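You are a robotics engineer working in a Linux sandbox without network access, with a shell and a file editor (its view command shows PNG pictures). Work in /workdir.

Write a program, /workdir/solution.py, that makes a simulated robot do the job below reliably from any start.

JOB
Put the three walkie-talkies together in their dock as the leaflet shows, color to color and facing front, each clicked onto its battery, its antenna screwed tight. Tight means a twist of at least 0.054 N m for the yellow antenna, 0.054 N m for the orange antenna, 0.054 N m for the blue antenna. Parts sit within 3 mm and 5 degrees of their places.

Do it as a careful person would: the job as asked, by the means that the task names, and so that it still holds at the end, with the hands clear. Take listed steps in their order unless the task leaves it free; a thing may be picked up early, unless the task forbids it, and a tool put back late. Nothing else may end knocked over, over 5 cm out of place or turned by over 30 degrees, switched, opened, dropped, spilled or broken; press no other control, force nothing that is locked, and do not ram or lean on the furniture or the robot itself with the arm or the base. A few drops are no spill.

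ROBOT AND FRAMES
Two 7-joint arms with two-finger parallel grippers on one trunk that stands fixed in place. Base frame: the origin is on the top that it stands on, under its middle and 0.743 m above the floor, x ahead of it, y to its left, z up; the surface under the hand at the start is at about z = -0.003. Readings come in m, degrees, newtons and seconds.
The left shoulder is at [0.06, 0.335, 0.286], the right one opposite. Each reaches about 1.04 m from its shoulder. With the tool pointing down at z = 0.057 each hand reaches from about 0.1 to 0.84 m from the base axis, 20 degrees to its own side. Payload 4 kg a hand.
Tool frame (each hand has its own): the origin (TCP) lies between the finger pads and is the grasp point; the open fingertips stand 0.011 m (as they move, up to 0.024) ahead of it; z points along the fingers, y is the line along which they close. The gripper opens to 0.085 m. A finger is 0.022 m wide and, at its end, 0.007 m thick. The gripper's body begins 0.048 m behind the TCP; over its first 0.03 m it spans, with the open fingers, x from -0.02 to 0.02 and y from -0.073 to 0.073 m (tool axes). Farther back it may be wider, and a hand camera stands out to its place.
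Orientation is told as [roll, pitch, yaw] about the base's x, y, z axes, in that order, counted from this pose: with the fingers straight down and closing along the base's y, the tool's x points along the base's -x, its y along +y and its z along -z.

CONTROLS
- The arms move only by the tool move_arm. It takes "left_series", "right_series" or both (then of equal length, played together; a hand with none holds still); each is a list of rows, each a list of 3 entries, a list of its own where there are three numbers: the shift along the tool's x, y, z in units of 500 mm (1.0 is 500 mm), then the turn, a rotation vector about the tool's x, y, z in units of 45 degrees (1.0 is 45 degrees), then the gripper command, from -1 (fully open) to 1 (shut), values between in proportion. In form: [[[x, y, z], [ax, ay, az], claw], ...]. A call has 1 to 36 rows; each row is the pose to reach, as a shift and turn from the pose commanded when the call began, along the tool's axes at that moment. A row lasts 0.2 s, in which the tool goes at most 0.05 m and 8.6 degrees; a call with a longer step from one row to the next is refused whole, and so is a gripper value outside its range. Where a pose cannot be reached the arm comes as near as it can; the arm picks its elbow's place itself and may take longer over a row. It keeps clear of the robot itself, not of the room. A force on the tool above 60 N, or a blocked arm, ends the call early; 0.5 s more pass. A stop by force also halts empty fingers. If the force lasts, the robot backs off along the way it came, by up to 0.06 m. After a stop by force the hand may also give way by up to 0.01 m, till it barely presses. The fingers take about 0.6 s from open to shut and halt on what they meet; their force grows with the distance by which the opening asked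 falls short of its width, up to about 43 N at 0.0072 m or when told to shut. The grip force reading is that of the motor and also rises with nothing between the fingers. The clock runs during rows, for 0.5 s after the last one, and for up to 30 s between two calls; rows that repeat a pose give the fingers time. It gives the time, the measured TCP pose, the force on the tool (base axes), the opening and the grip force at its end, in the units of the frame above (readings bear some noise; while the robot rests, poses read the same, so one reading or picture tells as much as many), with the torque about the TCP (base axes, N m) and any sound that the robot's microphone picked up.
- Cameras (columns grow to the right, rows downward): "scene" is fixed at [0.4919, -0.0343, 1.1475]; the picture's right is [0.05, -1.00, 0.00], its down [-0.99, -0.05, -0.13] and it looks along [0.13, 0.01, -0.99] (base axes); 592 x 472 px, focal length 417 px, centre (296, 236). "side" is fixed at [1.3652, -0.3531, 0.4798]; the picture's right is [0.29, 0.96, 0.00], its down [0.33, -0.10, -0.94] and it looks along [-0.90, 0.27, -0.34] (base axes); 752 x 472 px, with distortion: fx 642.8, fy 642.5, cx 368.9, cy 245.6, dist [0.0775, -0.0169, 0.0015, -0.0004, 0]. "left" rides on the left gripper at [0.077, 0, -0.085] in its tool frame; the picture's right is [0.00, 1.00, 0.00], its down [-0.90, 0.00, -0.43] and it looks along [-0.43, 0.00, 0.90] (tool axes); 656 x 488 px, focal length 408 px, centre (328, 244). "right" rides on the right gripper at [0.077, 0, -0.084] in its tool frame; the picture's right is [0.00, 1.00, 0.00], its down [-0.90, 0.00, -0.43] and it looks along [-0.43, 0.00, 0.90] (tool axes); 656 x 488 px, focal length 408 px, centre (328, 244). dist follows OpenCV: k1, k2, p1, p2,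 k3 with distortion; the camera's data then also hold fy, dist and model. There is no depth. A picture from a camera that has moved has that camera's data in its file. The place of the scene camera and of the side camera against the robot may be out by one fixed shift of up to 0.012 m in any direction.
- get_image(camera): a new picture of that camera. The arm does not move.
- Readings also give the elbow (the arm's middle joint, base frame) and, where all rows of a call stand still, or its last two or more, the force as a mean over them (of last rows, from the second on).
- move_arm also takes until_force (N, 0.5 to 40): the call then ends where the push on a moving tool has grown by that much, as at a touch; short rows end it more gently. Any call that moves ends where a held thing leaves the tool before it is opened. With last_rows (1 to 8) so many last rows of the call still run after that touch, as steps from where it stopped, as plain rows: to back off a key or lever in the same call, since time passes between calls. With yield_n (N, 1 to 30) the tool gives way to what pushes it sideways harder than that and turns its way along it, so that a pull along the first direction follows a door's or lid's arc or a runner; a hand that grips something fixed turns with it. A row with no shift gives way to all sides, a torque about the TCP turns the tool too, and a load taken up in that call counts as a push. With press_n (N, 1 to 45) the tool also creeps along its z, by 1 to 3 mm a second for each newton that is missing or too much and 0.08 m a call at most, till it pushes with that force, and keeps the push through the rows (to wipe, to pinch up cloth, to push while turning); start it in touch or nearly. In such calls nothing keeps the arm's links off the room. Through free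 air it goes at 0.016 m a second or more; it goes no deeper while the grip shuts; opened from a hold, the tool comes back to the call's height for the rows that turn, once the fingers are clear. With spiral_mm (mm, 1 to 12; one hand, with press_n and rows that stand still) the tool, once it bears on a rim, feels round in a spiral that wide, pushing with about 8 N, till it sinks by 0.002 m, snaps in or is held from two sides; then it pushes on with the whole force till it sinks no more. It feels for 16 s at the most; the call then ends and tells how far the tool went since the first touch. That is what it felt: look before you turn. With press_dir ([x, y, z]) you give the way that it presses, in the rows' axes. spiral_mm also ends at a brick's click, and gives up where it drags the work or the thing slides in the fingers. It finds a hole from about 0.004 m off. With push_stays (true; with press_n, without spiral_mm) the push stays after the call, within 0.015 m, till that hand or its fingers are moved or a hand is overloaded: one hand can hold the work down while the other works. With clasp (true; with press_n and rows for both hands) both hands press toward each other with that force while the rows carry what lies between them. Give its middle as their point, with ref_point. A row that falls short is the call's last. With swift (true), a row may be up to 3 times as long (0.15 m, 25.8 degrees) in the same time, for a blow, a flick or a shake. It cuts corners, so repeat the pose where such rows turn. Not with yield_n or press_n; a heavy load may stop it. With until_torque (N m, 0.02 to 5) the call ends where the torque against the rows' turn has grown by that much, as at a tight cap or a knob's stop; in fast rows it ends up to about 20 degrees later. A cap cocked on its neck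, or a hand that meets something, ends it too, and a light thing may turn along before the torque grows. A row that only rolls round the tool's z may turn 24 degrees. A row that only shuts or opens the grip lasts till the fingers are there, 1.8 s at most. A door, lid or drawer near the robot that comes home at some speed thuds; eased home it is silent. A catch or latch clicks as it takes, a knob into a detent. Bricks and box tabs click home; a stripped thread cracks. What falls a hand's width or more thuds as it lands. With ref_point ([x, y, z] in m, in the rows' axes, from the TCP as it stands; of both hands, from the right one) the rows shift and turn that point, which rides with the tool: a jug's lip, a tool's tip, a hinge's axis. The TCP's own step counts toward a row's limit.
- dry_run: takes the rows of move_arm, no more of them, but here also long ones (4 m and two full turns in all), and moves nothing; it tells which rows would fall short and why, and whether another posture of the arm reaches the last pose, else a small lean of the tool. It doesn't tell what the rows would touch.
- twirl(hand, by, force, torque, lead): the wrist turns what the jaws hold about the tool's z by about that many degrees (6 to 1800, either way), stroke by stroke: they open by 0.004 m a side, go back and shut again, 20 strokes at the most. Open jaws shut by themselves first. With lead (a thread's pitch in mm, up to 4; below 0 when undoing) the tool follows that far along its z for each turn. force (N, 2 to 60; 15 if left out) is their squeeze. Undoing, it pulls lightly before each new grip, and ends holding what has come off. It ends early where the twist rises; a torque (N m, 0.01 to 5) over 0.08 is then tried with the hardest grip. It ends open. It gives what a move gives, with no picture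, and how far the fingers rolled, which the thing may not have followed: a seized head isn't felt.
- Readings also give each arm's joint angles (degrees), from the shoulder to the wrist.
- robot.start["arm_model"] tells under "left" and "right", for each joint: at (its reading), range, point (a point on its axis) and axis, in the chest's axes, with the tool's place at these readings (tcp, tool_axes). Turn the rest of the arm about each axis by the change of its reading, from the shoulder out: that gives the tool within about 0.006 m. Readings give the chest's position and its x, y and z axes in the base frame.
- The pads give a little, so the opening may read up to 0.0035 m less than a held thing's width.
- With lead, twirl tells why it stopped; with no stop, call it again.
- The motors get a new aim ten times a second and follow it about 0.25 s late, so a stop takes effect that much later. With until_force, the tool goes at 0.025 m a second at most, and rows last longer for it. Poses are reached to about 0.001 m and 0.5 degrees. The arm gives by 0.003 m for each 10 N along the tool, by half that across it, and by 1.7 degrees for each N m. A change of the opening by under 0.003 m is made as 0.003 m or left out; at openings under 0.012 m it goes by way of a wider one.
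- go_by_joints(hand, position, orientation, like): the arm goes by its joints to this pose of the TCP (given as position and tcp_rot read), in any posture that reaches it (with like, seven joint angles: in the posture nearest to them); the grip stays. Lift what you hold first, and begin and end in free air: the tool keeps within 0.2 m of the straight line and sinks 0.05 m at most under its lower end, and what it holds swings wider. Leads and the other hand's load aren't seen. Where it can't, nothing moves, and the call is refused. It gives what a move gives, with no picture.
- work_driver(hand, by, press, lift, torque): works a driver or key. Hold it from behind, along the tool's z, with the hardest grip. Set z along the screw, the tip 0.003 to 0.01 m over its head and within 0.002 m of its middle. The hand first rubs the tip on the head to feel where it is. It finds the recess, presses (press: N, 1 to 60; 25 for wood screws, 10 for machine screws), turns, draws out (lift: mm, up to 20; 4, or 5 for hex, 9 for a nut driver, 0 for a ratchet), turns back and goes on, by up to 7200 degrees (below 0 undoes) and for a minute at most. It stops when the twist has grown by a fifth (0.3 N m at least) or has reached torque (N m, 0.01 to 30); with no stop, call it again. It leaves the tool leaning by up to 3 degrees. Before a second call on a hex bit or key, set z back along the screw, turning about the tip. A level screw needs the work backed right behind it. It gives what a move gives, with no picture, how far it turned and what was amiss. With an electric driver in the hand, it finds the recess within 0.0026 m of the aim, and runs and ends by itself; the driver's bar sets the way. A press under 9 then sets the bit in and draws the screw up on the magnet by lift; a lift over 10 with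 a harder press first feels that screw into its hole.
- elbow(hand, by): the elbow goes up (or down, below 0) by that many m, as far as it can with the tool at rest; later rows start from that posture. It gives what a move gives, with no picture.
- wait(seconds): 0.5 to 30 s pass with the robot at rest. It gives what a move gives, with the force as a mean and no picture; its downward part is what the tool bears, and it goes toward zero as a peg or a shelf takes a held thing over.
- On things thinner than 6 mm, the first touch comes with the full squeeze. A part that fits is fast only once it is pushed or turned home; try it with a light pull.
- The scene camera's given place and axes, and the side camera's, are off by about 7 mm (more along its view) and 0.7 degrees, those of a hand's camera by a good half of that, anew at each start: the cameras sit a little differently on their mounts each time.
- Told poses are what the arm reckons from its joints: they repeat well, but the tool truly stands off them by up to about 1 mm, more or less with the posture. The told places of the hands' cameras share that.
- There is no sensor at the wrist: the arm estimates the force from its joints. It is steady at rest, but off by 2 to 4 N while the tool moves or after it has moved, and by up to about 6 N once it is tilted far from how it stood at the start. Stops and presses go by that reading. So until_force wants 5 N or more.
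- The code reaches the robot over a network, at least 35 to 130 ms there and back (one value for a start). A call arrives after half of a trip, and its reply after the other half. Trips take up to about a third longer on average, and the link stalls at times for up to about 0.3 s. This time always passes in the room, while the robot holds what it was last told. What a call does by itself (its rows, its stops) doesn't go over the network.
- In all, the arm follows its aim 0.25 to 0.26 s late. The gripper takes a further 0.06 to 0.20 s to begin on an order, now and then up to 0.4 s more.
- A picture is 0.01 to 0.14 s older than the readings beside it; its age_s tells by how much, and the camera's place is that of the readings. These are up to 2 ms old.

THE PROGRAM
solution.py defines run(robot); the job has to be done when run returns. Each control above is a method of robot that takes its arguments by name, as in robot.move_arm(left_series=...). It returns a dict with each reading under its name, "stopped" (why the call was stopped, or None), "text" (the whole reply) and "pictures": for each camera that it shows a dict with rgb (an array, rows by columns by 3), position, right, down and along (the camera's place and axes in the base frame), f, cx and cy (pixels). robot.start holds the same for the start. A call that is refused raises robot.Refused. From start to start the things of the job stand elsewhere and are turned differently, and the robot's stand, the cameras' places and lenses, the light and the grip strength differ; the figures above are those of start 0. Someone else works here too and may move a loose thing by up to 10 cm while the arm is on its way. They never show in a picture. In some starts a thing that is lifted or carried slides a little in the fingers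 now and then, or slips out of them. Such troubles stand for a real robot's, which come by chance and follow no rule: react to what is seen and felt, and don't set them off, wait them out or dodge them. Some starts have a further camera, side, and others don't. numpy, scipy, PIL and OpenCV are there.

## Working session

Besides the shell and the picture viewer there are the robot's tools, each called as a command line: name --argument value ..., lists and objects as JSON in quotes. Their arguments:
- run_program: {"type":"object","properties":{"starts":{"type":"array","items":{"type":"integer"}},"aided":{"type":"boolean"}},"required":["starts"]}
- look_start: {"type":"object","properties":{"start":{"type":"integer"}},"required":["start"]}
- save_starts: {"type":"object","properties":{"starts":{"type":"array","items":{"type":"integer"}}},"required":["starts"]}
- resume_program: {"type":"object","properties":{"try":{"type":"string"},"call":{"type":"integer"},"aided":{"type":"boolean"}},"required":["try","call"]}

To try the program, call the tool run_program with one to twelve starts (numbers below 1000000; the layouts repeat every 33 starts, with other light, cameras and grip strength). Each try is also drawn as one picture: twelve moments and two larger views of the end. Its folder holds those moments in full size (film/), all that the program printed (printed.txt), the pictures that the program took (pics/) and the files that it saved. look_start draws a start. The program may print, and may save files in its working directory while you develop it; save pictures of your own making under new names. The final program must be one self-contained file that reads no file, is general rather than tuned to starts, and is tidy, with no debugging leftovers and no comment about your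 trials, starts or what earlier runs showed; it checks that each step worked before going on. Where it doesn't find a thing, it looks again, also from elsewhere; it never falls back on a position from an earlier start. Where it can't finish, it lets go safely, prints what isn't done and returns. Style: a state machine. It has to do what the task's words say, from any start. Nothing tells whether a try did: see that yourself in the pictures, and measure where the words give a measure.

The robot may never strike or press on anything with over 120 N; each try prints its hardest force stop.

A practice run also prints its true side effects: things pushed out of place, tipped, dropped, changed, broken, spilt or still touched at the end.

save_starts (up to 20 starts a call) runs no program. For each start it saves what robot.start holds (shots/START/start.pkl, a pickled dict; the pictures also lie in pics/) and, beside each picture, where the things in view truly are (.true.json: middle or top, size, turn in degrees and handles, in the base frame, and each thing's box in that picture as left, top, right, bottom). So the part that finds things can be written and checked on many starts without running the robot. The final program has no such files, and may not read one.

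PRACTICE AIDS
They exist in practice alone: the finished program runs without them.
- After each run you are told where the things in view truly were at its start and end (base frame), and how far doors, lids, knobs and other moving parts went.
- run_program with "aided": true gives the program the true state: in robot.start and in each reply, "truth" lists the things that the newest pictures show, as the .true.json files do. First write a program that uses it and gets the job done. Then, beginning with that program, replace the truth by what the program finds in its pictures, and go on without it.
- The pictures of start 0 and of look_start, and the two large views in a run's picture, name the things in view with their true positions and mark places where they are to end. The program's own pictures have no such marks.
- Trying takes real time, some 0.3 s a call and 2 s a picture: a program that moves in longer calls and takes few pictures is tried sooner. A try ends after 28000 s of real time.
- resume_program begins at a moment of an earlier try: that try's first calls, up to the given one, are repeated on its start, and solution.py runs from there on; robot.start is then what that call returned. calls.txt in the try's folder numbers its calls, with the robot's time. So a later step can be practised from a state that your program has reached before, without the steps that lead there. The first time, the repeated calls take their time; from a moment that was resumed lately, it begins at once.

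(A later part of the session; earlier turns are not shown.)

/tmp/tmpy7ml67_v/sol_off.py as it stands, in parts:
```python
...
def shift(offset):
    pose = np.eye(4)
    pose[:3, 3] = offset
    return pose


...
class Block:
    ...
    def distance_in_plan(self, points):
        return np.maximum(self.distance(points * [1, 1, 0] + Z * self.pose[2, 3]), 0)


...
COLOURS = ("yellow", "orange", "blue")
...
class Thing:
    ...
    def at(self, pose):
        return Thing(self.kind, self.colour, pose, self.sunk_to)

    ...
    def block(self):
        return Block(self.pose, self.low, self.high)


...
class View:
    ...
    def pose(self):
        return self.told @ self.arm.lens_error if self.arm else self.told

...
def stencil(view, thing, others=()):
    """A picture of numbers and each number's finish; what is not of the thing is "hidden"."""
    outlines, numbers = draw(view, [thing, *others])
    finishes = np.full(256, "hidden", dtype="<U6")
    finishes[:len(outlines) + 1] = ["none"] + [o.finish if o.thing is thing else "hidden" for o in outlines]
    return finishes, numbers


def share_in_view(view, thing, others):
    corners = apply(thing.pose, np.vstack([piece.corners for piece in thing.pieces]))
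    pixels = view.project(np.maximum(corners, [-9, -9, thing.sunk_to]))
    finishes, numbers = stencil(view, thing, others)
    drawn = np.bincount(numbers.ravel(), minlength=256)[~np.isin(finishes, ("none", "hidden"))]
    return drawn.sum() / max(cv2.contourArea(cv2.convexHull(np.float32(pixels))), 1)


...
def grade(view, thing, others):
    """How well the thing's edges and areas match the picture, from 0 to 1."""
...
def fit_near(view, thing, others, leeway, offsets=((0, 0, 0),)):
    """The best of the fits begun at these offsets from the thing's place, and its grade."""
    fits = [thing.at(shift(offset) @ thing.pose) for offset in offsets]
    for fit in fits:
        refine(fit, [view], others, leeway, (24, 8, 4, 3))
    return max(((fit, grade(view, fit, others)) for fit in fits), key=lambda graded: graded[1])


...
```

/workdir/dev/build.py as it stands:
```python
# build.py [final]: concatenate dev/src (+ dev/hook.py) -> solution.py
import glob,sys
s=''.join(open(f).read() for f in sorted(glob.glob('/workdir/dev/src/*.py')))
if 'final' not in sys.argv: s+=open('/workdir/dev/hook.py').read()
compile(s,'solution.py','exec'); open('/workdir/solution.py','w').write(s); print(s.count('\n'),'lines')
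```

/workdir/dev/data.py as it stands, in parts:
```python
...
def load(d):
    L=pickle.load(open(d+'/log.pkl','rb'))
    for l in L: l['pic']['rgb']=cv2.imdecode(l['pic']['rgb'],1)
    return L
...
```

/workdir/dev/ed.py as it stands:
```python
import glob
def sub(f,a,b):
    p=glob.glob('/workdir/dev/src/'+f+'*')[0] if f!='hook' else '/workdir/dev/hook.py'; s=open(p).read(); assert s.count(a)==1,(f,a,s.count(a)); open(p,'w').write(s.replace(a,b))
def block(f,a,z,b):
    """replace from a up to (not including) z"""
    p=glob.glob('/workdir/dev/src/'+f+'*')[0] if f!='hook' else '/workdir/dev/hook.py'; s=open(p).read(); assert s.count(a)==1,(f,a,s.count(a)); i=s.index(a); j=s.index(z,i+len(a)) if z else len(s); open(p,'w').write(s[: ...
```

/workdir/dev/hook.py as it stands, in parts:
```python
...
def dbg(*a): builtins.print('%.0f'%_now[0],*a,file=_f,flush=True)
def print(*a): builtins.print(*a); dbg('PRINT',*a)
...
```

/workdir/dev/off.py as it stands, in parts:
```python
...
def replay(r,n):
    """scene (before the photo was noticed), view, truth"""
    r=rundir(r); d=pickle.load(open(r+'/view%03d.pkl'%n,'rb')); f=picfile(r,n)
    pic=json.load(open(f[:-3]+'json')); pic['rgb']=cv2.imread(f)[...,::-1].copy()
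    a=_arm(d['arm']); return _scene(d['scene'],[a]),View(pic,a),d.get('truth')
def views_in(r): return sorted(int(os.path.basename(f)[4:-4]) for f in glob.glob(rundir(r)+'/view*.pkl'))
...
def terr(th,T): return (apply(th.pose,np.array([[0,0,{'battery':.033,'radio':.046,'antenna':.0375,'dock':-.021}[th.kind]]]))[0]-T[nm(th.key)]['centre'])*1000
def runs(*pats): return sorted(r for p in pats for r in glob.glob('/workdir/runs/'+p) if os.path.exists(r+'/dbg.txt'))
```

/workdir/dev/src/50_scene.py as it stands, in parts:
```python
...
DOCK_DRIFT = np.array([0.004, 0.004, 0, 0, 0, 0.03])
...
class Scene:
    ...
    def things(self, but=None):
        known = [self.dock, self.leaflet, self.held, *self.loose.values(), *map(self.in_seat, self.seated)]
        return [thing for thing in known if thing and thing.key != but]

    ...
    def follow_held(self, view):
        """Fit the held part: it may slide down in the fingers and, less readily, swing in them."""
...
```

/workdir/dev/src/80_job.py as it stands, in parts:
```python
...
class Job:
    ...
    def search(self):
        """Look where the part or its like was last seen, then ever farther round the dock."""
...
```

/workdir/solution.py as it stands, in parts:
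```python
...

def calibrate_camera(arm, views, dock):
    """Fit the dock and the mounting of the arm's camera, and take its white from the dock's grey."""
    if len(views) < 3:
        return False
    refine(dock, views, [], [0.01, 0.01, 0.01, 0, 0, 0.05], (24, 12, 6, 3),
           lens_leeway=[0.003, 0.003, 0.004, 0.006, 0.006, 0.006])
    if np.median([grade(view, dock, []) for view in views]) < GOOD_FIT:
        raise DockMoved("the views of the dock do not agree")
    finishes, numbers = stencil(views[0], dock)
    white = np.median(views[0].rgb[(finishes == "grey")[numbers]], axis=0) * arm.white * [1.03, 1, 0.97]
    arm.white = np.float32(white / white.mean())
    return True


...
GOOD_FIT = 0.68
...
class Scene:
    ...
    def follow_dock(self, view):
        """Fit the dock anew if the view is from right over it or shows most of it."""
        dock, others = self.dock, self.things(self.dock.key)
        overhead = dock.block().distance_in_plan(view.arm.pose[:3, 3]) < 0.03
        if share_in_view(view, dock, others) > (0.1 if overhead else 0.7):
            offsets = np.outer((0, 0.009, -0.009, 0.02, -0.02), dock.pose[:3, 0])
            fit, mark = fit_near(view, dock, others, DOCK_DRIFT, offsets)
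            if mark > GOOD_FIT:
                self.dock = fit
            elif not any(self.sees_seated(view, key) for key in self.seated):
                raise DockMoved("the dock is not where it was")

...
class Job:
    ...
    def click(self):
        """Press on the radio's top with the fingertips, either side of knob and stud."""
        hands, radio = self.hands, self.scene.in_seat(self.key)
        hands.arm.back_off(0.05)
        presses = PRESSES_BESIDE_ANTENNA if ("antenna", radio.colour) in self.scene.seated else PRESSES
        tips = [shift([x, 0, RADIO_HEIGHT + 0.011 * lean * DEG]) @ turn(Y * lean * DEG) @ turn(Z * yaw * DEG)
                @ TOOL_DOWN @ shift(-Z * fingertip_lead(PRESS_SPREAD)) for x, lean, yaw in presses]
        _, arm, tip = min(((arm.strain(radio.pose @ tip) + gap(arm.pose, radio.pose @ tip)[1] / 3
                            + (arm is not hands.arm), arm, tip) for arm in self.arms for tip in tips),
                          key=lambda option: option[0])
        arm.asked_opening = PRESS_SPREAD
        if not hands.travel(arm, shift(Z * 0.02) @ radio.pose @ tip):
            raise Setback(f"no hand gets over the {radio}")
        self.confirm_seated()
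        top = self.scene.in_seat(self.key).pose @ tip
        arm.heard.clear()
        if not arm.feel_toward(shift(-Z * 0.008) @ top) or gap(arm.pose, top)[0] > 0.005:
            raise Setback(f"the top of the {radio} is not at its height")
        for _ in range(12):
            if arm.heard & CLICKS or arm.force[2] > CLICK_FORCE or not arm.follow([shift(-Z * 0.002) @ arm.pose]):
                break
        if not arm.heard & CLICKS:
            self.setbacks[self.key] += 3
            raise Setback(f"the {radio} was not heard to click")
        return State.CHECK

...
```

```bash
cd /workdir && cat dev/hook.py && cat dev/off.py && cat runs/022_start112/printed.txt && grep -n -E "==|FAKE|PRINT|dock|Dock" runs/022_start112/dbg.txt | head -120
```

```text
# ---------------------------------------------------------------- DEV HOOK
import builtins, pickle, time, traceback
_FAKE=False; _rng=[None]
_f=open('dbg.txt','w'); _T={}; _now=[0]; _pic=[0]; _t0=time.time()
np.set_printoptions(precision=1,suppress=True,linewidth=200)
def dbg(*a): builtins.print('%.0f'%_now[0],*a,file=_f,flush=True)
def print(*a): builtins.print(*a); dbg('PRINT',*a)
def _true(key):
    return _T.get('walkie-talkie dock' if key[0]=='dock' else f"{key[1]} {'walkie-talkie' if key[0]=='radio' else key[0]}")
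def _err(th):
    t=_true(th.key)
    if not t: return ''
    h={'battery':.033,'radio':.046,'antenna':.0375,'dock':-.021}[th.kind]
    c=apply(th.pose,np.array([[0,0,h]]))[0]
    return 'err%s yaw %.0f tilt %.0f/%.0f'%((c-t['centre'])*1000,0 if th.kind=='antenna' else wrap(bearing(th.pose[:3,0])-t['yaw']*DEG)/DEG,np.arccos(np.clip(th.pose[2,2],-1,1))/DEG,t['tilt'])
class _Robot:
    def __init__(s,r): s.r=r; s.start=r.start; s.Refused=r.Refused; s.n=0
    def __getattr__(s,name):
        def call(**k):
            s.n+=1; o=getattr(s.r,name)(**k); _now[0]=o.get('time_s',_now[0])
            for t in o.get('truth') or []: _T[t['name']]=t
            if name=='get_image':
                _pic[0]=s.n
            elif name=='dry_run':
                if 'short' in o['text']: dbg('   dry',o['text'][:260])
            else:
                h=k.get('hand') or ('left' if 'left_series' in k else 'right')
                dbg('   .',s.n,name[:5],h[0],len(k.get(h+'_series',[])),np.array(o[h+'_position'])*1000,'j',np.round(o[h+'_joint angles']).astype(int),'F',o[h+'_contact_force'],'Mz',o[h+'_moment'][2],'op',o[h+'_opening'],o[h+'_grip_force'],'STOP '+o['stopped'][:70] if o['stopped'] else '','HEARD '+str(o['heard']) if o.get('heard') else '')
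            return o
        return call
def _wrap(owner,name,after):
    f=getattr(owner,name) if owner else globals()[name]
    def g(*a,**k):
        t=time.process_time(); r=f(*a,**k); after(r,time.process_time()-t,*a,**k); return r
    setattr(owner,name,g) if owner else globals().__setitem__(name,g)
def _state(name):
    f=getattr(Job,name)
    def g(j):
        _J[0]=j; dbg('==',name.upper(),*(j.key or ()))
        if _FAKE and _rng[0] is None: _rng[0]=np.random.default_rng(int(abs(j.robot.start['left_position'][0])*1e4))
        if _FAKE and name in('pick','insert') and _rng[0].random()<(0.25 if name=='pick' else 0.3*(j.key[0]=='battery')):
            th=j.scene.loose[j.key] if name=='pick' else j.scene.dock; a=_rng[0].random()*6.28; d=_rng[0].uniform(.02,.1); m=th.middle
            th.pose=shift(m+[d*np.cos(a),d*np.sin(a),0])@turn(Z*_rng[0].uniform(-.35,.35))@shift(-m)@th.pose; dbg('FAKE',th.key,round(d,3))
            if name=='pick': j.scene.last_seen[j.key]=th.middle
        if name=='choose':
            r=[a.robot for a in j.hands.arms]
            for a in j.hands.arms: a.robot=None
            pickle.dump(_plain(j),open('state%03d.pkl'%r[0].n,'wb'))
            for a in j.hands.arms: a.robot=r[0]
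        return f(j)
    setattr(Job,name,g)
def _th(t): return t and (t.kind,t.colour,t.pose,t.sunk_to,t.votes)
def _sc(s,bare=True): return dict(dock=_th(s.dock),leaflet=_th(s.leaflet),held=_th(s.held),in_hand=s.in_hand,loose=[_th(t) for t in s.loose.values()],seated=set(s.seated),fix=[(b.pose,b.half) for b in s.fixtures],bare=np.packbits(s.bare) if bare else None,tint=s.table_tint,headroom=s.headroom,holders={k:(b.pose,b.half) for k,b in s.holders.items()})
def _plain(j): return dict(scene=_sc(j.scene),arms=[dict(a.__dict__,fence=[]) for a in j.hands.arms],cal=[a.side for a in j.arms],active=j.hands.arm.side)
for _s in State:
    if _s is not State.DONE: _state(_s.name.lower())
def _photo(v,dt,h,camera=None):
    if not camera: pickle.dump(dict(scene=_sc(h.scene,False),arm={k:x for k,x in h.arm.__dict__.items() if k not in('robot','fence')},truth=dict(_T)),open('view%03d.pkl'%_pic[0],'wb'))
_wrap(Hands,'photo',_photo)
_notice=Scene.notice
def _n(s,v,expected=None):
    before=dict(s.loose); d0=s.dock; ih=s.in_hand; t=time.process_time()
    if s.held: prior=_err(s.held)
    try: _notice(s,v,expected)
    finally:
        o=s.things(s.dock.key)
        dbg(' pic',_pic[0],'%.1fs'%(time.process_time()-t),'dock %s sh %.2f g %.2f'%(s.dock is not d0,share_in_view(v,s.dock,o),grade(v,s.dock,o)),_err(s.dock))
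        if s.held: dbg('  held g %.2f'%grade(v,s.held,s.things(s.held.key)),'moved',step_of(between(ih,s.in_hand))*[1e3,1e3,1e3,57,57,57],_err(s.held),'prior',prior)
        for k in before:
            if k not in s.loose: dbg('  LOST',*k,'%.2f'%grade(v,before[k],s.things(k)),_err(before[k]))
        for k,p in s.loose.items():
            if before.get(k) is not p or k==expected: dbg('  NEW' if before.get(k) is not p else '  exp',p,'g %.2f m %.0f'%(grade(v,p,s.things(k)),(p.votes[0]-p.votes[1:].max())*1e6),_err(p))
Scene.notice=_n
_wrap(None,'plan',lambda h,dt,s,arms,p,*a: dbg(' plan %.1fs'%dt,p,h and ('%.2f'%h.cost,h.arm.side,h.grasp.name[:2],h.stop is not None and (h.stop[:3,3]*1000,round(h.stop[2,2])))))
_wrap(None,'calibrate_camera',lambda r,dt,a,V,d: dbg(' calib',a.side,len(V),step_of(a.lens_error)*[1e3,1e3,1e3,57,57,57],[round(grade(v,d,[]),2).item() for v in V],_err(d)))
_wrap(None,'spot_leaflet',lambda r,dt,P,l: dbg(' leaflet',len(P),r[0] and r[0].pose[:3,3]*1000,r[1]))
_wrap(None,'spot_dock',lambda r,dt,v,s: dbg(' spot_dock',_pic[0],'%.2f'%r[0],r[1].pose[:2,3]*1000))
_wrap(Scene,'accept_dock',lambda r,dt,s,v,d: dbg(' accept',r,s.dock and ('%.2f'%grade(v,s.dock,s.things(d.key)),_err(s.dock))))
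_wrap(Scene,'sees_seated',lambda r,dt,s,v,k: dbg(' is_seated',*k,r,'sh %.2f g %.2f'%(share_in_view(v,s.in_seat(k),s.things(k)),grade(v,s.in_seat(k),s.things(k))),_err(s.in_seat(k))))
_wrap(Hands,'lower_onto',lambda r,dt,*a: dbg(' proud %.1f'%(r*1000)))
_J=[None]
_wrap(Hands,'stroke',lambda r,dt,h,s,a,q: dbg(' stroke %.0f twist %.2f'%(a/DEG,r),*[(t['centre'][2],t['yaw'],t['tilt']) for t in (_true(_J[0].key),_true(('radio',_J[0].key[1]))) if t]))
_wrap(Hands,'travel',lambda r,dt,h,a,g: r or dbg(' NO TRAVEL',a.side,g[:3,3]*1000,np.array(a.posture(g))*[1e3,57.3,57.3,57.3,57.3,57.3],'%.1fs'%dt))
def run(robot):
    try: Job(_Robot(robot)).run()
    except Exception: dbg(traceback.format_exc()); raise
    finally: builtins.print('sim %.0f real %.0f cpu %.0f'%(_now[0],time.time()-_t0,time.process_time()))
# offline helpers: from off import *
import sys,glob,types; sys.path.insert(0,'/workdir/dev')
src=''.join(open(f).read() for f in sorted(glob.glob('/workdir/dev/src/*.py')))
import tempfile; _d=tempfile.mkdtemp(); open(_d+'/sol_off.py','w').write(src); sys.path.insert(0,_d)
import sol_off as S
from sol_off import *
from data import *; from mont import mont
np.set_printoptions(precision=2,suppress=True,linewidth=170)
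def views_of(L,A=None):
    A=A or {s:types.SimpleNamespace(lens_error=np.eye(4),white=np.ones(3,np.float32),side=s,calibrated=False) for s in('left','right')}
    for l in L:
        a=A.get(l['cam'])
        if a: a.pose=l['tool']; a.opening=l['opening']; a.lens_error=l.get('lens',a.lens_error)
        l['v']=View(l['pic'],a)
    return A
def true_thing(T,name):
    t=T[name]; P=shift(t['centre'])@turn(Z*t['yaw']*DEG)
    if 'dock' in name: return Thing('dock',None,P@shift(Z*.021))
    col,k=name.split(); k='radio' if k.startswith('walk') else k
    if t['tilt']>45: P=P@turn(X*np.pi/2)
    th=Thing(k,col,P@shift(-Z*t['size'][2]/2))
    if k=='antenna' and th.pose[2,3]<0.02 and t['tilt']<10: th.sunk_to=th.pose[2,3]+0.012
    return th
NAMES=[f'{c} {k}' for k in('battery','walkie-talkie','antenna') for c in COLOURS]
def overlay(v,things,z=1,crop=None):
    im=np.uint8(np.clip(v.rgb*255,0,255)); im=cv2.resize(im,None,fx=z,fy=z,interpolation=cv2.INTER_CUBIC)
    c,_=cv2.findContours(v.fingers,cv2.RETR_LIST,cv2.CHAIN_APPROX_SIMPLE); cv2.drawContours(im,[k*z for k in c],-1,(255,0,255),1)
    for t in things:
        p,n,_,_=edge_points(v,t,[o for o in things if o is not t])
        for q in v.project(apply(t.pose,p)): cv2.circle(im,tuple(np.round((q+.5)*z-.5).astype(int).tolist()),1,(0,255,0),-1)
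    if crop is not None:
        c=((v.project(crop[0])+.5)*z).astype(int); r=crop[1]*z; im=cv2.getRectSubPix(im,(2*r,2*r),(float(c[0]),float(c[1])))
    return im
def calib(L,A):
    out={}
    for s in A:
        V=[l for l in L if l['cam']==s and l['tag']=='cal']
        if len(V)<3: continue
        d=true_thing(V[0]['T'],'walkie-talkie dock'); p0=d.pose.copy()
        q=refine(d,[l['v'] for l in V],[],[.01,.01,.01,0,0,.05],(16,8,4,3),lens_leeway=[.003,.003,.004,.006,.006,.006])
        out[s]=(d,np.mean([grade(l['v'],d,[]) for l in V]),step_of(between(p0,d.pose)))
    return out
def prepared(r):
    """log with calibrated, white-balanced views"""
    L=load(r); A=views_of(L); C=calib(L,A)
    for s in C:
        l=[l for l in L if l['cam']==s and l['tag']=='cal'][0]; f,n=stencil(l['v'],C[s][0]); w=np.median(l['v'].rgb[(f=='grey')[n]],0)*[1.03,1,.97]; A[s].white=np.float32(w/w.mean())
    views_of(L,A); return L,A,C
def perr(p,t):
    if p is None: return 'none'
    d=(p.middle-t.middle)*1000
    a=np.arccos(np.clip(p.pose[:3,2]@t.pose[:3,2],-1,1)) if p.kind=='antenna' else gap(p.pose,t.pose)[1]
    return '%.1f,%.1f,%.0f'%(np.hypot(*d[:2]),d[2],a/DEG)+('XXX' if np.linalg.norm(d)>8 or a>.2 else '')

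def true_leaflet(T):
    t=T['walkie-talkie leaflet']; return Thing('leaflet',None,shift(t['centre'])@turn(Z*t['yaw']*DEG)@shift([0,-.1,-.1325]))

# ---- replay of views saved by the hook
import json,os,pickle
def _thing(t):
    if not t: return None
    th=Thing(*t[:4]); th.votes=t[4]; return th
def _arm(d):
    a=Arm.__new__(Arm); a.__dict__.update(d); a.heard=set(); return a
def _scene(d,arms):
    s=Scene(arms); s.dock,s.leaflet,s.held=_thing(d['dock']),_thing(d['leaflet']),_thing(d['held']); s.in_hand=d['in_hand']
    s.loose={t.key:t for t in map(_thing,d['loose'])}; s.seated=d['seated']; s.table_tint=d['tint']; s.headroom=d.get('headroom',0.112)
    s.fixtures=[Block(p,-h,h) for p,h in d['fix']]
    for a in arms: a.fence=s.fixtures[3:]
    s.holders={k:Block(p,-h,h) for k,(p,h) in d.get('holders',{}).items()}
    if d['bare'] is not None: s.bare=np.unpackbits(d['bare'])[:MAP_CELLS**2].reshape(MAP_CELLS,-1)>0
    return s
def rundir(r): return r if os.path.isdir(r) else sorted(glob.glob('/workdir/runs/'+r))[-1]
def picfile(r,n):
    r=rundir(r); calls=[int(l.split()[0]) for l in open(r+'/calls.txt') if 'get_image' in l]
    files=[f for f in sorted(glob.glob(r+'/pics/*.png'),key=lambda f:int(os.path.basename(f).split('_')[0])) if not os.path.basename(f).startswith('000')]
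    return [f for f in files if 'left' in os.path.basename(f) or 'right' in os.path.basename(f)][views_in(r).index(n)]
def replay(r,n):
    """scene (before the photo was noticed), view, truth"""
    r=rundir(r); d=pickle.load(open(r+'/view%03d.pkl'%n,'rb')); f=picfile(r,n)
    pic=json.load(open(f[:-3]+'json')); pic['rgb']=cv2.imread(f)[...,::-1].copy()
    a=_arm(d['arm']); return _scene(d['scene'],[a]),View(pic,a),d.get('truth')
def views_in(r): return sorted(int(os.path.basename(f)[4:-4]) for f in glob.glob(rundir(r)+'/view*.pkl'))
def state(r,n):
    d=pickle.load(open(rundir(r)+'/state%03d.pkl'%n,'rb')); arms=[_arm(a) for a in d['arms']]
    return _scene(d['scene'],arms),arms
def show(ims,cols=2,name='m'):
    h=max(i.shape[0] for i in ims); w=max(i.shape[1] for i in ims); ims=[np.pad(i,((0,h-i.shape[0]),(0,w-i.shape[1]),(0,0))) for i in ims]
    while len(ims)%cols: ims.append(ims[0]*0)
    cv2.imwrite('/workdir/dev/%s.png'%name,np.vstack([np.hstack(ims[i:i+cols]) for i in range(0,len(ims),cols)])[...,::-1])
def with_inland(s):
    top = cv2.morphologyEx(np.uint8(s.bare), cv2.MORPH_OPEN, np.ones((9, 9), np.uint8)); cv2.fillConvexPoly(top, cv2.convexHull(cv2.findNonZero(top)), 1)
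    s.inland = cv2.distanceTransform(top, cv2.DIST_L2, 5) * CELL; s.fence=s.fixtures[3:]; return s
def states_in(r): return sorted(int(os.path.basename(f)[5:-4]) for f in glob.glob(rundir(r)+'/state*.pkl'))
def fake_hands(s,arms):
    """Hands whose arms just go where they are told; h.ways collects the ways"""
    h=Hands.__new__(Hands); h.arms,h.arm,h.scene,h.ways,h.grip_width=arms,arms[0],s,[],0
    for a in arms:
        def follow(c,a=a,**k):
            h.ways.append(np.array([a.pose,*c])); a.pose=c[-1]; p=a.posture(a.pose); a.joints=np.array([p.heading,0,0,0,0,0,a.roll_sign*p.roll]); return True
        a.follow=follow; a.can_follow=lambda w:True; a.raise_elbow=a.unwind=lambda:None
    return h
def nm(k): return 'walkie-talkie dock' if k[0]=='dock' else f"{k[1]} {'walkie-talkie' if k[0]=='radio' else k[0]}"
def terr(th,T): return (apply(th.pose,np.array([[0,0,{'battery':.033,'radio':.046,'antenna':.0375,'dock':-.021}[th.kind]]]))[0]-T[nm(th.key)]['centre'])*1000
def runs(*pats): return sorted(r for p in pats for r in glob.glob('/workdir/runs/'+p) if os.path.exists(r+'/dbg.txt'))
insert: the dock is not where it was
The blue battery does not get into its seat; it is set down and taken anew.
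insert: the dock is not where it was
insert: the dock is not where it was
insert: the right arm was stopped: stopped in row 1 (right hand): the force on the tool passed its limit at 60 N (the readings are from after the stop); the commanded pose is now the measured one
insert: the right arm was stopped: stopped in row 1 (right hand): the force on the tool passed its limit at 68 N (the readings are from after the stop); the commanded pose is now the measured one
The blue battery does not get into its seat; it is set down and taken anew.
set_down: the blue battery can't be set down at the place chosen
The orange radio does not get into its seat; it is set down and taken anew.
pick: the orange radio is not where it was
The orange radio does not get into its seat; it is set down and taken anew.
The orange radio does not get into its seat; it is set down and taken anew.
The yellow antenna holds a twist of 0.11 N m.
inspect: not in place: orange battery
check: the orange battery is not in its seat
search: the dock is not where it was
search: the dock is not where it was
search: the dock is not where it was
The orange battery is nowhere to be seen.
Not done: orange battery, blue battery, orange radio, blue radio, orange antenna, blue antenna.
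sim 1154 real 1746 cpu 83
1:0 == CLEAR_VIEW
5:14 == FIND_DOCK
6:14  spot_dock 6 1.01 [400. -30.]
7:14  spot_dock 7 0.67 [420. -35.]
10:24  spot_dock 11 0.94 [390. -50.]
12:24 == FIND_LEAFLET
17:32 == CALIBRATE
33:78 == SURVEY
35:83  pic 55 1.1s dock False sh 0.56 g 0.71 err[-0.3  0.2  1.1] yaw 1 tilt 0/0
40:88  pic 58 0.8s dock True sh 1.01 g 0.97 err[0.3 0.6 1.1] yaw 1 tilt 0/0
42:92  pic 61 1.6s dock False sh 0.20 g 0.76 err[0.3 0.6 1.1] yaw 1 tilt 0/0
49:92 == CHOOSE
53:92 == PICK battery orange
57:112  pic 67 0.2s dock False sh 0.25 g 0.79 err[0.3 0.6 1.1] yaw 1 tilt 0/0
63:118 == INSERT battery orange
64:118 FAKE ('dock', None) 0.08
66:123  pic 74 0.3s dock True sh 0.54 g 0.73 err[-67.1  56.2   1.1] yaw -0 tilt 0/0
69:125  pic 76 0.3s dock True sh 0.47 g 0.68 err[-67.5  56.1   1.1] yaw 0 tilt 0/0
75:130 == CHECK battery orange
78:131  pic 81 0.2s dock False sh 0.64 g 0.55 err[-67.6  55.6   1.1] yaw 0 tilt 0/0
80:131 == CHOOSE battery orange
83:131 == PICK battery yellow
85:138  pic 84 0.5s dock False sh 0.00 g 0.33 err[-67.6  55.6   1.1] yaw 0 tilt 0/0
91:145 == INSERT battery yellow
94:149  pic 91 0.3s dock False sh 0.48 g 0.52 err[-67.6  55.6   1.1] yaw 0 tilt 0/0
96:149 PRINT insert: the dock is not where it was
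97:149 == FIND_DOCK battery yellow
98:149  spot_dock 92 0.60 [405. -30.]
99:149  spot_dock 93 0.52 [420. -35.]
101:152  spot_dock 96 0.49 [130. 220.]
104:156  spot_dock 99 0.36 [ 25. 415.]
106:160  spot_dock 102 0.37 [185. 170.]
108:163  spot_dock 105 0.38 [130. 220.]
110:165  spot_dock 108 0.36 [205. 160.]
112:167  spot_dock 111 0.38 [340. 135.]
114:170  spot_dock 114 0.52 [400. -65.]
116:170 == CHOOSE battery yellow
118:170 == INSERT battery yellow
120:173  pic 117 0.3s dock True sh 0.50 g 0.80 err[0.2 0.1 1.1] yaw 0 tilt 0/0
123:175  pic 119 0.3s dock True sh 0.38 g 0.89 err[-0.2  0.6  1.1] yaw 0 tilt 0/0
129:180 == CHECK battery yellow
131:182  pic 124 0.2s dock True sh 0.69 g 0.82 err[-0.1  0.3  1.1] yaw -0 tilt 0/0
133:182 == CHOOSE battery yellow
135:182 == PICK battery blue
137:186  pic 127 0.2s dock False sh 0.00 g 0.00 err[0.3 0.2 1.1] yaw -0 tilt 0/0
143:193 == INSERT battery blue
145:198  pic 134 0.3s dock True sh 0.22 g 0.85 err[-0.3 -0.4  1.1] yaw 0 tilt 0/0
148:200  pic 136 0.3s dock True sh 0.20 g 0.86 err[-0.3 -0.2  1.1] yaw -0 tilt 0/0
156:206  pic 142 0.5s dock True sh 0.16 g 0.89 err[-0.1 -0.3  1.1] yaw -0 tilt 0/0
164:211  pic 148 0.4s dock True sh 0.16 g 0.89 err[-0.1 -0.3  1.1] yaw 0 tilt 0/0
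172:217  pic 154 0.5s dock True sh 0.16 g 0.89 err[ 0.  -0.4  1.1] yaw -0 tilt 0/0
180:223  pic 160 0.5s dock True sh 0.16 g 0.88 err[-0.1 -0.3  1.1] yaw 0 tilt 0/0
188:228  pic 166 0.4s dock True sh 0.16 g 0.89 err[-0.2 -0.2  1.1] yaw -0 tilt 0/0
195:233 PRINT The blue battery does not get into its seat; it is set down and taken anew.
196:233 == PUT_AWAY battery blue
197:233 == SET_DOWN battery blue
199:236  pic 173 0.2s dock False sh 0.19 g 0.74 err[-0.2 -0.2  1.1] yaw -0 tilt 0/0
206:241  pic 178 0.1s dock False sh 0.32 g 0.76 err[-0.2 -0.2  1.1] yaw -0 tilt 0/0
208:241 == CHOOSE battery blue
210:241 == PICK battery blue
212:249  pic 181 0.1s dock False sh 0.47 g 0.69 err[-0.2 -0.2  1.1] yaw -0 tilt 0/0
218:256 == INSERT battery blue
222:259  pic 188 0.3s dock False sh 0.44 g 0.19 err[20.8 17.8  1.1] yaw -14 tilt 0/0
224:259 PRINT insert: the dock is not where it was
225:259 == FIND_DOCK battery blue
226:259  spot_dock 189 0.65 [375. -45.]
227:259  spot_dock 190 0.49 [225. 185.]
229:262  spot_dock 193 0.37 [ 550. -125.]
231:265  spot_dock 196 0.41 [ 575. -135.]
234:267  spot_dock 199 0.37 [ 535. -120.]
236:269  spot_dock 202 0.41 [ 555. -130.]
239:272  spot_dock 205 0.42 [225.  45.]
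242:275  spot_dock 208 0.44 [ 340. -105.]
245:279  spot_dock 211 0.38 [ 535. -105.]
247:282  spot_dock 214 0.42 [ 535. -305.]
250:286  spot_dock 217 0.42 [370. -70.]
253:289  spot_dock 220 0.47 [380. -70.]
255:289 == CHOOSE battery blue
257:289 == INSERT battery blue
258:289 FAKE ('dock', None) 0.068
262:294  pic 223 0.3s dock False sh 0.44 g 0.07 err[-61.7 -30.2   1.1] yaw 11 tilt 0/0
264:294 PRINT insert: the dock is not where it was
265:294 == FIND_DOCK battery blue
266:294  spot_dock 224 0.72 [370. -50.]
267:294  spot_dock 225 0.50 [ 25. 230.]
270:299  spot_dock 229 0.42 [395. -50.]
273:302  spot_dock 232 0.40 [590. -65.]
275:304  spot_dock 235 0.38 [545. -80.]
277:306  spot_dock 238 0.40 [ 515. -160.]
279:309  spot_dock 241 0.62 [380. -75.]
281:309 == CHOOSE battery blue
283:309 == INSERT battery blue
285:313  pic 244 0.3s dock True sh 0.43 g 0.77 err[-0.3 -0.6  1.1] yaw -1 tilt 0/0
288:315  pic 246 0.3s dock True sh 0.40 g 0.76 err[-0.5 -0.9  1.1] yaw -1 tilt 0/0
291:316 PRINT insert: the right arm was stopped: stopped in row 1 (right hand): the force on the tool passed its limit at 60 N (the readings are from after the stop); the commanded pose is now the measured one
292:316 == RECOVER battery blue
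294:317 == CHOOSE battery blue
296:317 == INSERT battery blue
298:320  pic 251 0.3s dock True sh 0.43 g 0.76 err[-0.3 -0.7  1.1] yaw -1 tilt 0/0
301:322  pic 253 0.3s dock True sh 0.38 g 0.74 err[ 2.1 -1.4  1.1] yaw -0 tilt 0/0
304:323 PRINT insert: the right arm was stopped: stopped in row 1 (right hand): the force on the tool passed its limit at 68 N (the readings are from after the stop); the commanded pose is now the measured one
305:323 == RECOVER battery blue
307:324 == CHOOSE battery blue
309:324 == INSERT battery blue
311:327  pic 258 0.4s dock True sh 0.42 g 0.71 err[ 0.4 -0.5  1.1] yaw -0 tilt 0/0
314:329  pic 260 0.3s dock True sh 0.36 g 0.74 err[ 1.  -0.7  1.1] yaw -0 tilt 0/0
316:329 PRINT The blue battery does not get into its seat; it is set down and taken anew.
317:329 == PUT_AWAY battery blue
318:329 == SET_DOWN battery blue
321:335  pic 263 0.2s dock False sh 0.08 g 0.74 err[ 1.  -0.7  1.1] yaw -0 tilt 0/0
323:335 PRINT set_down: the blue battery can't be set down at the place chosen
324:335 == RECOVER battery blue
326:337 == CHOOSE battery blue
327:337 == PUT_AWAY battery blue
328:337 == SET_DOWN battery blue
330:339  pic 267 0.2s dock False sh 0.13 g 0.70 err[ 1.  -0.7  1.1] yaw -0 tilt 0/0
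337:345  pic 272 0.1s dock False sh 0.32 g 0.75 err[ 1.  -0.7  1.1] yaw -0 tilt 0/0
339:345 == CHOOSE battery blue
342:345 == PICK radio yellow
344:351  pic 275 0.1s dock False sh 0.00 g 0.00 err[ 1.  -0.7  1.1] yaw -0 tilt 0/0
```

```bash
cd /workdir && cat > /tmp/lab.py <<'EOF'
from off import *
import collections
def labels(view,dock,others):
    f,n=stencil(view,dock,others); out={}
    for c in COLOURS:
        m=(f==c)[n]
        if m.sum()>0: out[c]=(int(m.sum()),float(view.paint[c][m].mean()))
    return out
R=[]
for r in runs('021_*','022_*','020_*'):
    V=views_in(r)
    for n in V[::3]:
        try: s,v,T=replay(r,n)
        except Exception as e: continue
        if not s.dock or s.table_tint is None or 'walkie-talkie dock' not in T: continue
        if np.abs(terr(s.dock,T)).max()>4: continue
        if s.held: s.follow_held(v)
        o=s.things(s.dock.key); sh=share_in_view(v,s.dock,o)
        over=s.dock.block().distance_in_plan(v.arm.pose[:3,3])<0.03
        if sh>(0.1 if over else 0.7):
            fit,mark=fit_near(v,s.dock,o,DOCK_DRIFT)
            L=labels(v,fit,o)
            al=[]
            for d in(-.088,.088):
                f2=fit.at(fit.pose@shift(X*d)); al.append((round(grade(v,f2,o),2),labels(v,f2,o)))
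            R.append((r[-12:],n,sh,mark,L,al))
pickle.dump(R,open('/tmp/lab.pkl','wb'))
print(len(R))
for c in COLOURS:
    a=np.array([x[4][c] for x in R if c in x[4]])
    for lo,hi in((0,100),(100,300),(300,1000),(1000,3000),(3000,1e9)):
        b=a[(a[:,0]>=lo)&(a[:,0]<hi),1]
        if len(b): print(c,lo,len(b),np.percentile(b,[0,2,10,50]))
EOF
time dev/py /tmp/lab.py
```

```text
357
yellow 0 7 [0.   0.   0.02 0.66]
yellow 100 9 [0.54 0.55 0.6  0.92]
yellow 300 40 [0.49 0.54 0.75 0.95]
yellow 1000 158 [0.52 0.84 0.91 0.99]
yellow 3000 69 [0.75 0.79 0.83 0.9 ]
orange 0 10 [0.56 0.61 0.82 0.91]
orange 100 17 [0.6  0.61 0.64 0.81]
orange 300 40 [0.43 0.43 0.46 0.6 ]
orange 1000 170 [0.44 0.51 0.57 0.63]
orange 3000 90 [0.52 0.57 0.61 0.65]
blue 0 12 [0.   0.03 0.2  0.74]
blue 100 22 [0.03 0.2  0.5  0.68]
blue 300 34 [0.33 0.38 0.42 0.58]
blue 1000 142 [0.37 0.45 0.53 0.62]
blue 3000 63 [0.54 0.56 0.58 0.65]
real	1m1.794s
user	1m0.951s
sys	0m0.675s
```

```bash
cd /workdir && grep -n -B22 -A22 "not heard" runs/022_start113/dbg.txt | cut -c1-210
```

```text
371-429    . 274 move_ l 1 [ 476.1 -154.   158.6] j [64 60  7 44 23 86 70] F [-1.5, 1.7, -1.2] Mz -0.08 op 0.054 39.8  
372-431    . 275 move_ l 5 [ 475.9 -154.5  143.5] j [65 60  9 45 21 84 69] F [-1.2, 0.5, 0.5] Mz -0.11 op 0.054 40.3 STOP stopped in row 5 (left hand): the force on the tool changed by as much 
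373-431  proud 1.3
374-432    . 276 move_ l 1 [ 475.6 -154.6  143.4] j [65 60  9 45 21 84 69] F [-1.6, 0.6, 0.0] Mz -0.07 op 0.0652 0.1  
375-432 == CLICK radio yellow
376-433    . 277 move_ l 4 [ 457.5 -172.5  186.2] j [67 60  8 38 21 92 71] F [-2.2, 0.0, -0.1] Mz -0.01 op 0.0652 0.0  
377-437    . 279 move_ l 15 [ 485.9 -147.3  194.8] j [52 51 11 47 -9 82  0] F [0.2, 0.8, 2.0] Mz 0.0 op 0.014 0.0  
378-437  pic 280 0.2s dock True sh 0.37 g 0.90 err[-0.9 -0.4  1.2] yaw 0 tilt 0/0
379-437  is_seated radio yellow True sh 0.80 g 0.94 err[-0.1  1.1  0.2] yaw 0 tilt 0/0
380-439    . 281 move_ l 6 [ 485.6 -147.1  173.9] j [52 52 11 50 -9 79  0] F [-1.5, 3.0, 2.5] Mz 0.11 op 0.014 0.1 STOP stopped in row 6 (left hand): the force on the tool changed by as much 
381-440    . 282 move_ l 1 [ 485.6 -147.1  173.9] j [52 52 11 50 -9 79  0] F [-1.6, 3.2, 4.3] Mz 0.1 op 0.014 0.3  
382-441    . 283 move_ l 1 [ 485.7 -147.2  173.8] j [52 52 11 50 -9 79  0] F [-2.0, 3.7, 6.9] Mz 0.12 op 0.014 0.0  
383-442    . 284 move_ l 1 [ 485.8 -146.9  173.8] j [52 52 11 50 -9 79  0] F [-1.8, 3.2, 8.9] Mz 0.08 op 0.014 0.1  
384-442    . 285 move_ l 1 [ 485.9 -147.3  173.7] j [52 52 11 50 -9 79  0] F [-2.5, 4.6, 11.8] Mz 0.08 op 0.014 0.4  
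385-443    . 286 move_ l 1 [ 486.1 -147.2  173.7] j [52 52 11 50 -9 79  0] F [-2.8, 4.5, 14.5] Mz 0.09 op 0.014 0.0  
386-444    . 287 move_ l 1 [ 485.8 -147.2  173.7] j [52 52 11 50 -8 78  0] F [-2.5, 4.7, 16.5] Mz 0.06 op 0.014 0.2  
387-445    . 288 move_ l 1 [ 486.2 -147.3  173.3] j [52 52 11 50 -9 79  0] F [-3.9, 5.5, 18.9] Mz 0.04 op 0.014 0.2  
388-446    . 289 move_ l 1 [ 486.1 -147.5  173.3] j [52 52 11 50 -8 78  0] F [-3.5, 5.9, 21.5] Mz 0.02 op 0.014 0.3  
389-446    . 290 move_ l 1 [ 486.6 -147.7  173.3] j [52 52 11 50 -8 78  0] F [-4.9, 6.3, 24.2] Mz 0.03 op 0.014 0.1  
390-447    . 291 move_ l 1 [ 486.7 -148.2  173.4] j [52 52 11 50 -8 78  0] F [-4.5, 6.0, 26.9] Mz 0.02 op 0.014 0.2  
391-448    . 292 move_ l 1 [ 487.  -148.3  173.2] j [52 52 11 50 -8 78  0] F [-4.4, 5.6, 29.3] Mz 0.03 op 0.0144 0.2  
392-449    . 293 move_ l 1 [ 487.5 -148.6  173.1] j [52 52 11 50 -8 78  0] F [-4.3, 5.6, 30.8] Mz 0.01 op 0.0144 0.9  
393:449 PRINT click: the yellow radio was not heard to click
394-449 == RECOVER radio yellow
395-450    . 294 move_ l 5 [ 486.  -146.4  219.6] j [52 51 10 44 -8 86  0] F [-2.3, 0.8, -1.7] Mz -0.08 op 0.014 0.2  
396-450 == CHOOSE radio yellow
397-450 == CLICK radio yellow
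398-452    . 295 move_ l 4 [ 485.4 -146.5  269.3] j [51 51 10 35 -8 95 -1] F [-1.4, 0.8, 1.9] Mz -0.01 op 0.014 0.0  
399-453    . 297 move_ l 4 [ 485.4 -146.4  194.1] j [52 51 10 47 -8 82 -1] F [-1.3, 1.4, 0.8] Mz 0.1 op 0.014 0.1  
400-453  pic 298 0.2s dock True sh 0.37 g 0.88 err[-2.2  0.9  1.2] yaw 0 tilt 0/0
401-453  is_seated radio yellow True sh 0.81 g 0.94 err[-0.6  1.   0.2] yaw 0 tilt 0/0
402-455    . 299 move_ l 6 [ 486.  -146.6  173.9] j [52 52  9 50 -8 78  0] F [-1.6, 0.3, 3.3] Mz 0.18 op 0.014 0.0 STOP stopped in row 6 (left hand): the force on the tool changed by as much 
403-456    . 300 move_ l 1 [ 486.2 -146.7  173.8] j [52 52  9 50 -8 78 -1] F [-1.8, 0.5, 5.2] Mz 0.18 op 0.014 0.0  
404-457    . 301 move_ l 1 [ 486.3 -146.9  173.8] j [52 52  9 50 -8 78  0] F [-2.1, 1.0, 7.7] Mz 0.17 op 0.014 0.2  
405-458    . 302 move_ l 1 [ 486.5 -147.   173.8] j [52 52  9 50 -8 78  0] F [-2.8, 1.7, 10.3] Mz 0.18 op 0.014 0.0  
406-458    . 303 move_ l 1 [ 486.2 -147.   173.5] j [52 52  9 50 -8 78 -1] F [-2.5, 2.3, 13.0] Mz 0.17 op 0.014 0.1  
407-459    . 304 move_ l 1 [ 486.5 -147.1  173.5] j [52 52  9 50 -8 78 -1] F [-3.6, 2.7, 16.2] Mz 0.15 op 0.014 0.2  
408-460    . 305 move_ l 1 [ 486.3 -147.   173.5] j [52 51  9 51 -8 78  0] F [-3.6, 2.6, 18.5] Mz 0.14 op 0.014 0.3  
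409-461    . 306 move_ l 1 [ 486.7 -147.3  173.4] j [52 52  9 50 -8 78  0] F [-3.5, 3.5, 20.3] Mz 0.07 op 0.014 0.2  
410-462    . 307 move_ l 1 [ 486.8 -147.5  173.7] j [52 52  9 51 -8 78  0] F [-3.8, 3.8, 23.1] Mz 0.09 op 0.014 0.2  
411-462    . 308 move_ l 1 [ 487.2 -147.9  173.6] j [52 52  9 51 -8 78  0] F [-3.8, 3.6, 25.2] Mz 0.08 op 0.014 0.5  
412-463    . 309 move_ l 1 [ 487.7 -148.3  173.3] j [52 52  9 51 -8 77  0] F [-3.9, 3.3, 28.0] Mz 0.07 op 0.014 0.2  
413-464    . 310 move_ l 1 [ 487.6 -148.4  173.3] j [52 51  9 51 -8 77  0] F [-4.3, 3.8, 30.2] Mz 0.06 op 0.0144 0.6  
414-465    . 311 move_ l 1 [ 486.4 -147.1  172.6] j [52 51  9 51 -8 77 -1] F [-7.0, 7.6, 33.0] Mz 0.08 op 0.0144 0.7  HEARD snap
415-465 == CHECK radio yellow
```

```bash
cd /workdir && cat > /tmp/ck.py <<'EOF'
import glob,re
for r in sorted(glob.glob('runs/0[12]*/dbg.txt')):
    if r<'runs/019': continue
    L=open(r).read().split('== ')
    out=[]
    for b in L:
        if b.startswith('CLICK'):
            ls=[l for l in b.split('\n') if ' move_ ' in l]
            k=[i for i,l in enumerate(ls) if 'STOP' in l]
            if not k: out.append('?'); continue
            ls=ls[k[0]:]
            F=[float(re.search(r'F \[.*?, .*?, (.*?)\]',l).group(1)) for l in ls]
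            op=re.search(r'op (\S+)',ls[-1]).group(1)
            out.append('%d:%.0f/%s%s'%(len(ls)-1,max(F),op[3:],'' if 'HEARD' in ls[-1] else '!!'))
    print(r[5:18],*out)
EOF
python3 /tmp/ck.py; cat > /tmp/lab2.py <<'EOF'
import pickle,numpy as np
R=pickle.load(open('/tmp/lab.pkl','rb'))
def sc(L,m=150):
    v=[b for a,b in L.values() if a>m]
    return min(v) if v else None
print('true: no labels',sum(sc(x[4]) is None for x in R),'min',sorted(round(sc(x[4]),2) for x in R if sc(x[4]) is not None)[:10])
A=[(g,sc(L),x[0],x[1]) for x in R for g,L in x[5] if g>0.6]
print(len(A)); print([a for a in A if a[1] is None or a[1]>0.1])
print(sorted((round(x[3],2),x[0],x[1]) for x in R)[:12])
EOF
python3 /tmp/lab2.py
```

```text
019_start0/db 11:36/14 9:30/14 6:19/135
019_start10/d 12:36/135 6:20/135 9:32/135
019_start11/d 5:16/137 9:30/139 6:20/137
019_start14/d 7:25/136 7:25/136 6:14/128
019_start17/d 12:46/136!! 8:21/133
019_start18/d 11:28/132 9:36/141 8:33/141
019_start19/d 10:32/137 6:19/132 7:21/137
019_start20/d 8:28/135 7:25/135 5:17/135
019_start21/d 8:33/135
019_start3/db 8:28/136 6:22/136 7:26/136
019_start4/db 6:22/133 9:35/137 5:20/133
019_start8/db 7:25/137 8:28/137 7:26/133
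020_start13/d 8:30/14 7:27/136 10:40/14
020_start16/d 7:25/137 8:32/137 0:2/132
020_start17/d 6:22/136 7:25/139 9:23/133
020_start19/d 10:33/137 6:19/137 7:21/137
020_start21/d 7:29/135 8:21/127 11:35/133
020_start22/d 6:20/137 7:25/137 9:34/139
020_start23/d 9:33/14 7:18/133 5:18/133
020_start26/d 7:27/135 9:30/132 6:21/135
020_start27/d 9:30/136 9:32/141 8:27/131
020_start28/d 8:26/136 9:29/136 4:15/132
020_start32/d 7:19/132 6:19/132
020_start6/db 7:23/137 6:20/14
021_start100/ 8:28/145 7:26/149 5:18/139
021_start101/ 9:33/147 8:29/145 9:29/145
021_start102/ 7:24/143 8:27/143 10:31/14
021_start104/ 8:29/148 5:17/148 6:23/148
021_start106/ 7:26/148 7:27/148 6:25/148
021_start108/ 5:21/143 8:32/143 6:27/143
021_start110/ 7:22/143 7:23/15 8:29/15
021_start15/d
021_start22/d 6:20/149 7:24/149 8:30/151
021_start23/d 5:17/148 9:33/152 5:17/14
021_start29/d 8:29/145 4:15/148 7:27/148
021_start30/d 9:33/148 7:25/148 9:31/148
022_start101/ 9:33/147 8:30/147 9:31/147
022_start108/ 5:22/143 10:37/143 6:26/141
022_start111/ 8:25/143 5:17/143 9:29/139
022_start112/ 6:22/143
022_start113/ 6:24/148 8:26/144 12:31/144!! 12:33/144
022_start115/ 5:18/144 8:25/144 9:32/144
022_start116/ 10:33/148 8:28/148 11:29/14
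022_start117/ 6:21/144 9:36/148 5:20/144
022_start118/ 8:26/148 6:22/144 10:30/14
022_start48/d
true: no labels 1 min [0.33, 0.37, 0.41, 0.42, 0.42, 0.43, 0.43, 0.43, 0.44, 0.44]
267
[(np.float64(0.75), None, '/020_start17', 239), (np.float64(0.71), None, '/020_start23', 424), (np.float64(0.87), None, '/020_start23', 424), (np.float64(0.62), None, '/020_start26', 109), (np.float64(0.63), None, '/020_start27', 110), (np.float64(0.64), None, '021_start101', 156), (np.float64(0.73), None, '021_start104', 194), (np.float64(0.72), None, '021_start110', 206), (np.float64(0.66), None, '022_start101', 107), (np.float64(0.72), None, '022_start111', 422), (np.float64(0.66), 0.10284397006034851, '022_start116', 238), (np.float64(0.72), None, '022_start117', 203)]
[(np.float64(0.69), '022_start108', 199), (np.float64(0.72), '022_start112', 253), (np.float64(0.74), '022_start113', 271), (np.float64(0.74), '022_start116', 215), (np.float64(0.76), '022_start112', 526), (np.float64(0.77), '022_start112', 244), (np.float64(0.77), '022_start112', 378), (np.float64(0.78), '022_start112', 363), (np.float64(0.78), '022_start112', 543), (np.float64(0.79), '/021_start30', 444), (np.float64(0.79), '022_start112', 534), (np.float64(0.79), '022_start112', 580)]
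```

```bash
cd /workdir && cat > /tmp/e.py <<'EOF'
from ed import *
sub('30','''def calibrate_camera(arm''','''def labels_match(view, dock, others):
    """Whether each of the dock's labels that is in view has its colour; the pockets all look alike."""
    finishes, numbers = stencil(view, dock, others)
    labels = [view.paint[colour][(finishes == colour)[numbers]] for colour in COLOURS]
    return all(label.mean() > 0.2 for label in labels if len(label) > 150)


def calibrate_camera(arm''')
sub('50','''            if mark > GOOD_FIT:
                self.dock = fit''','''            if mark > GOOD_FIT and labels_match(view, fit, others):
                self.dock = fit''')
sub('80','for _ in range(12):','for _ in range(24):')
EOF
dev/py /tmp/e.py && python3 dev/build.py && grep -n "^_FAKE" solution.py
```

```text
1833 lines
1749:_FAKE=False; _rng=[None]
```

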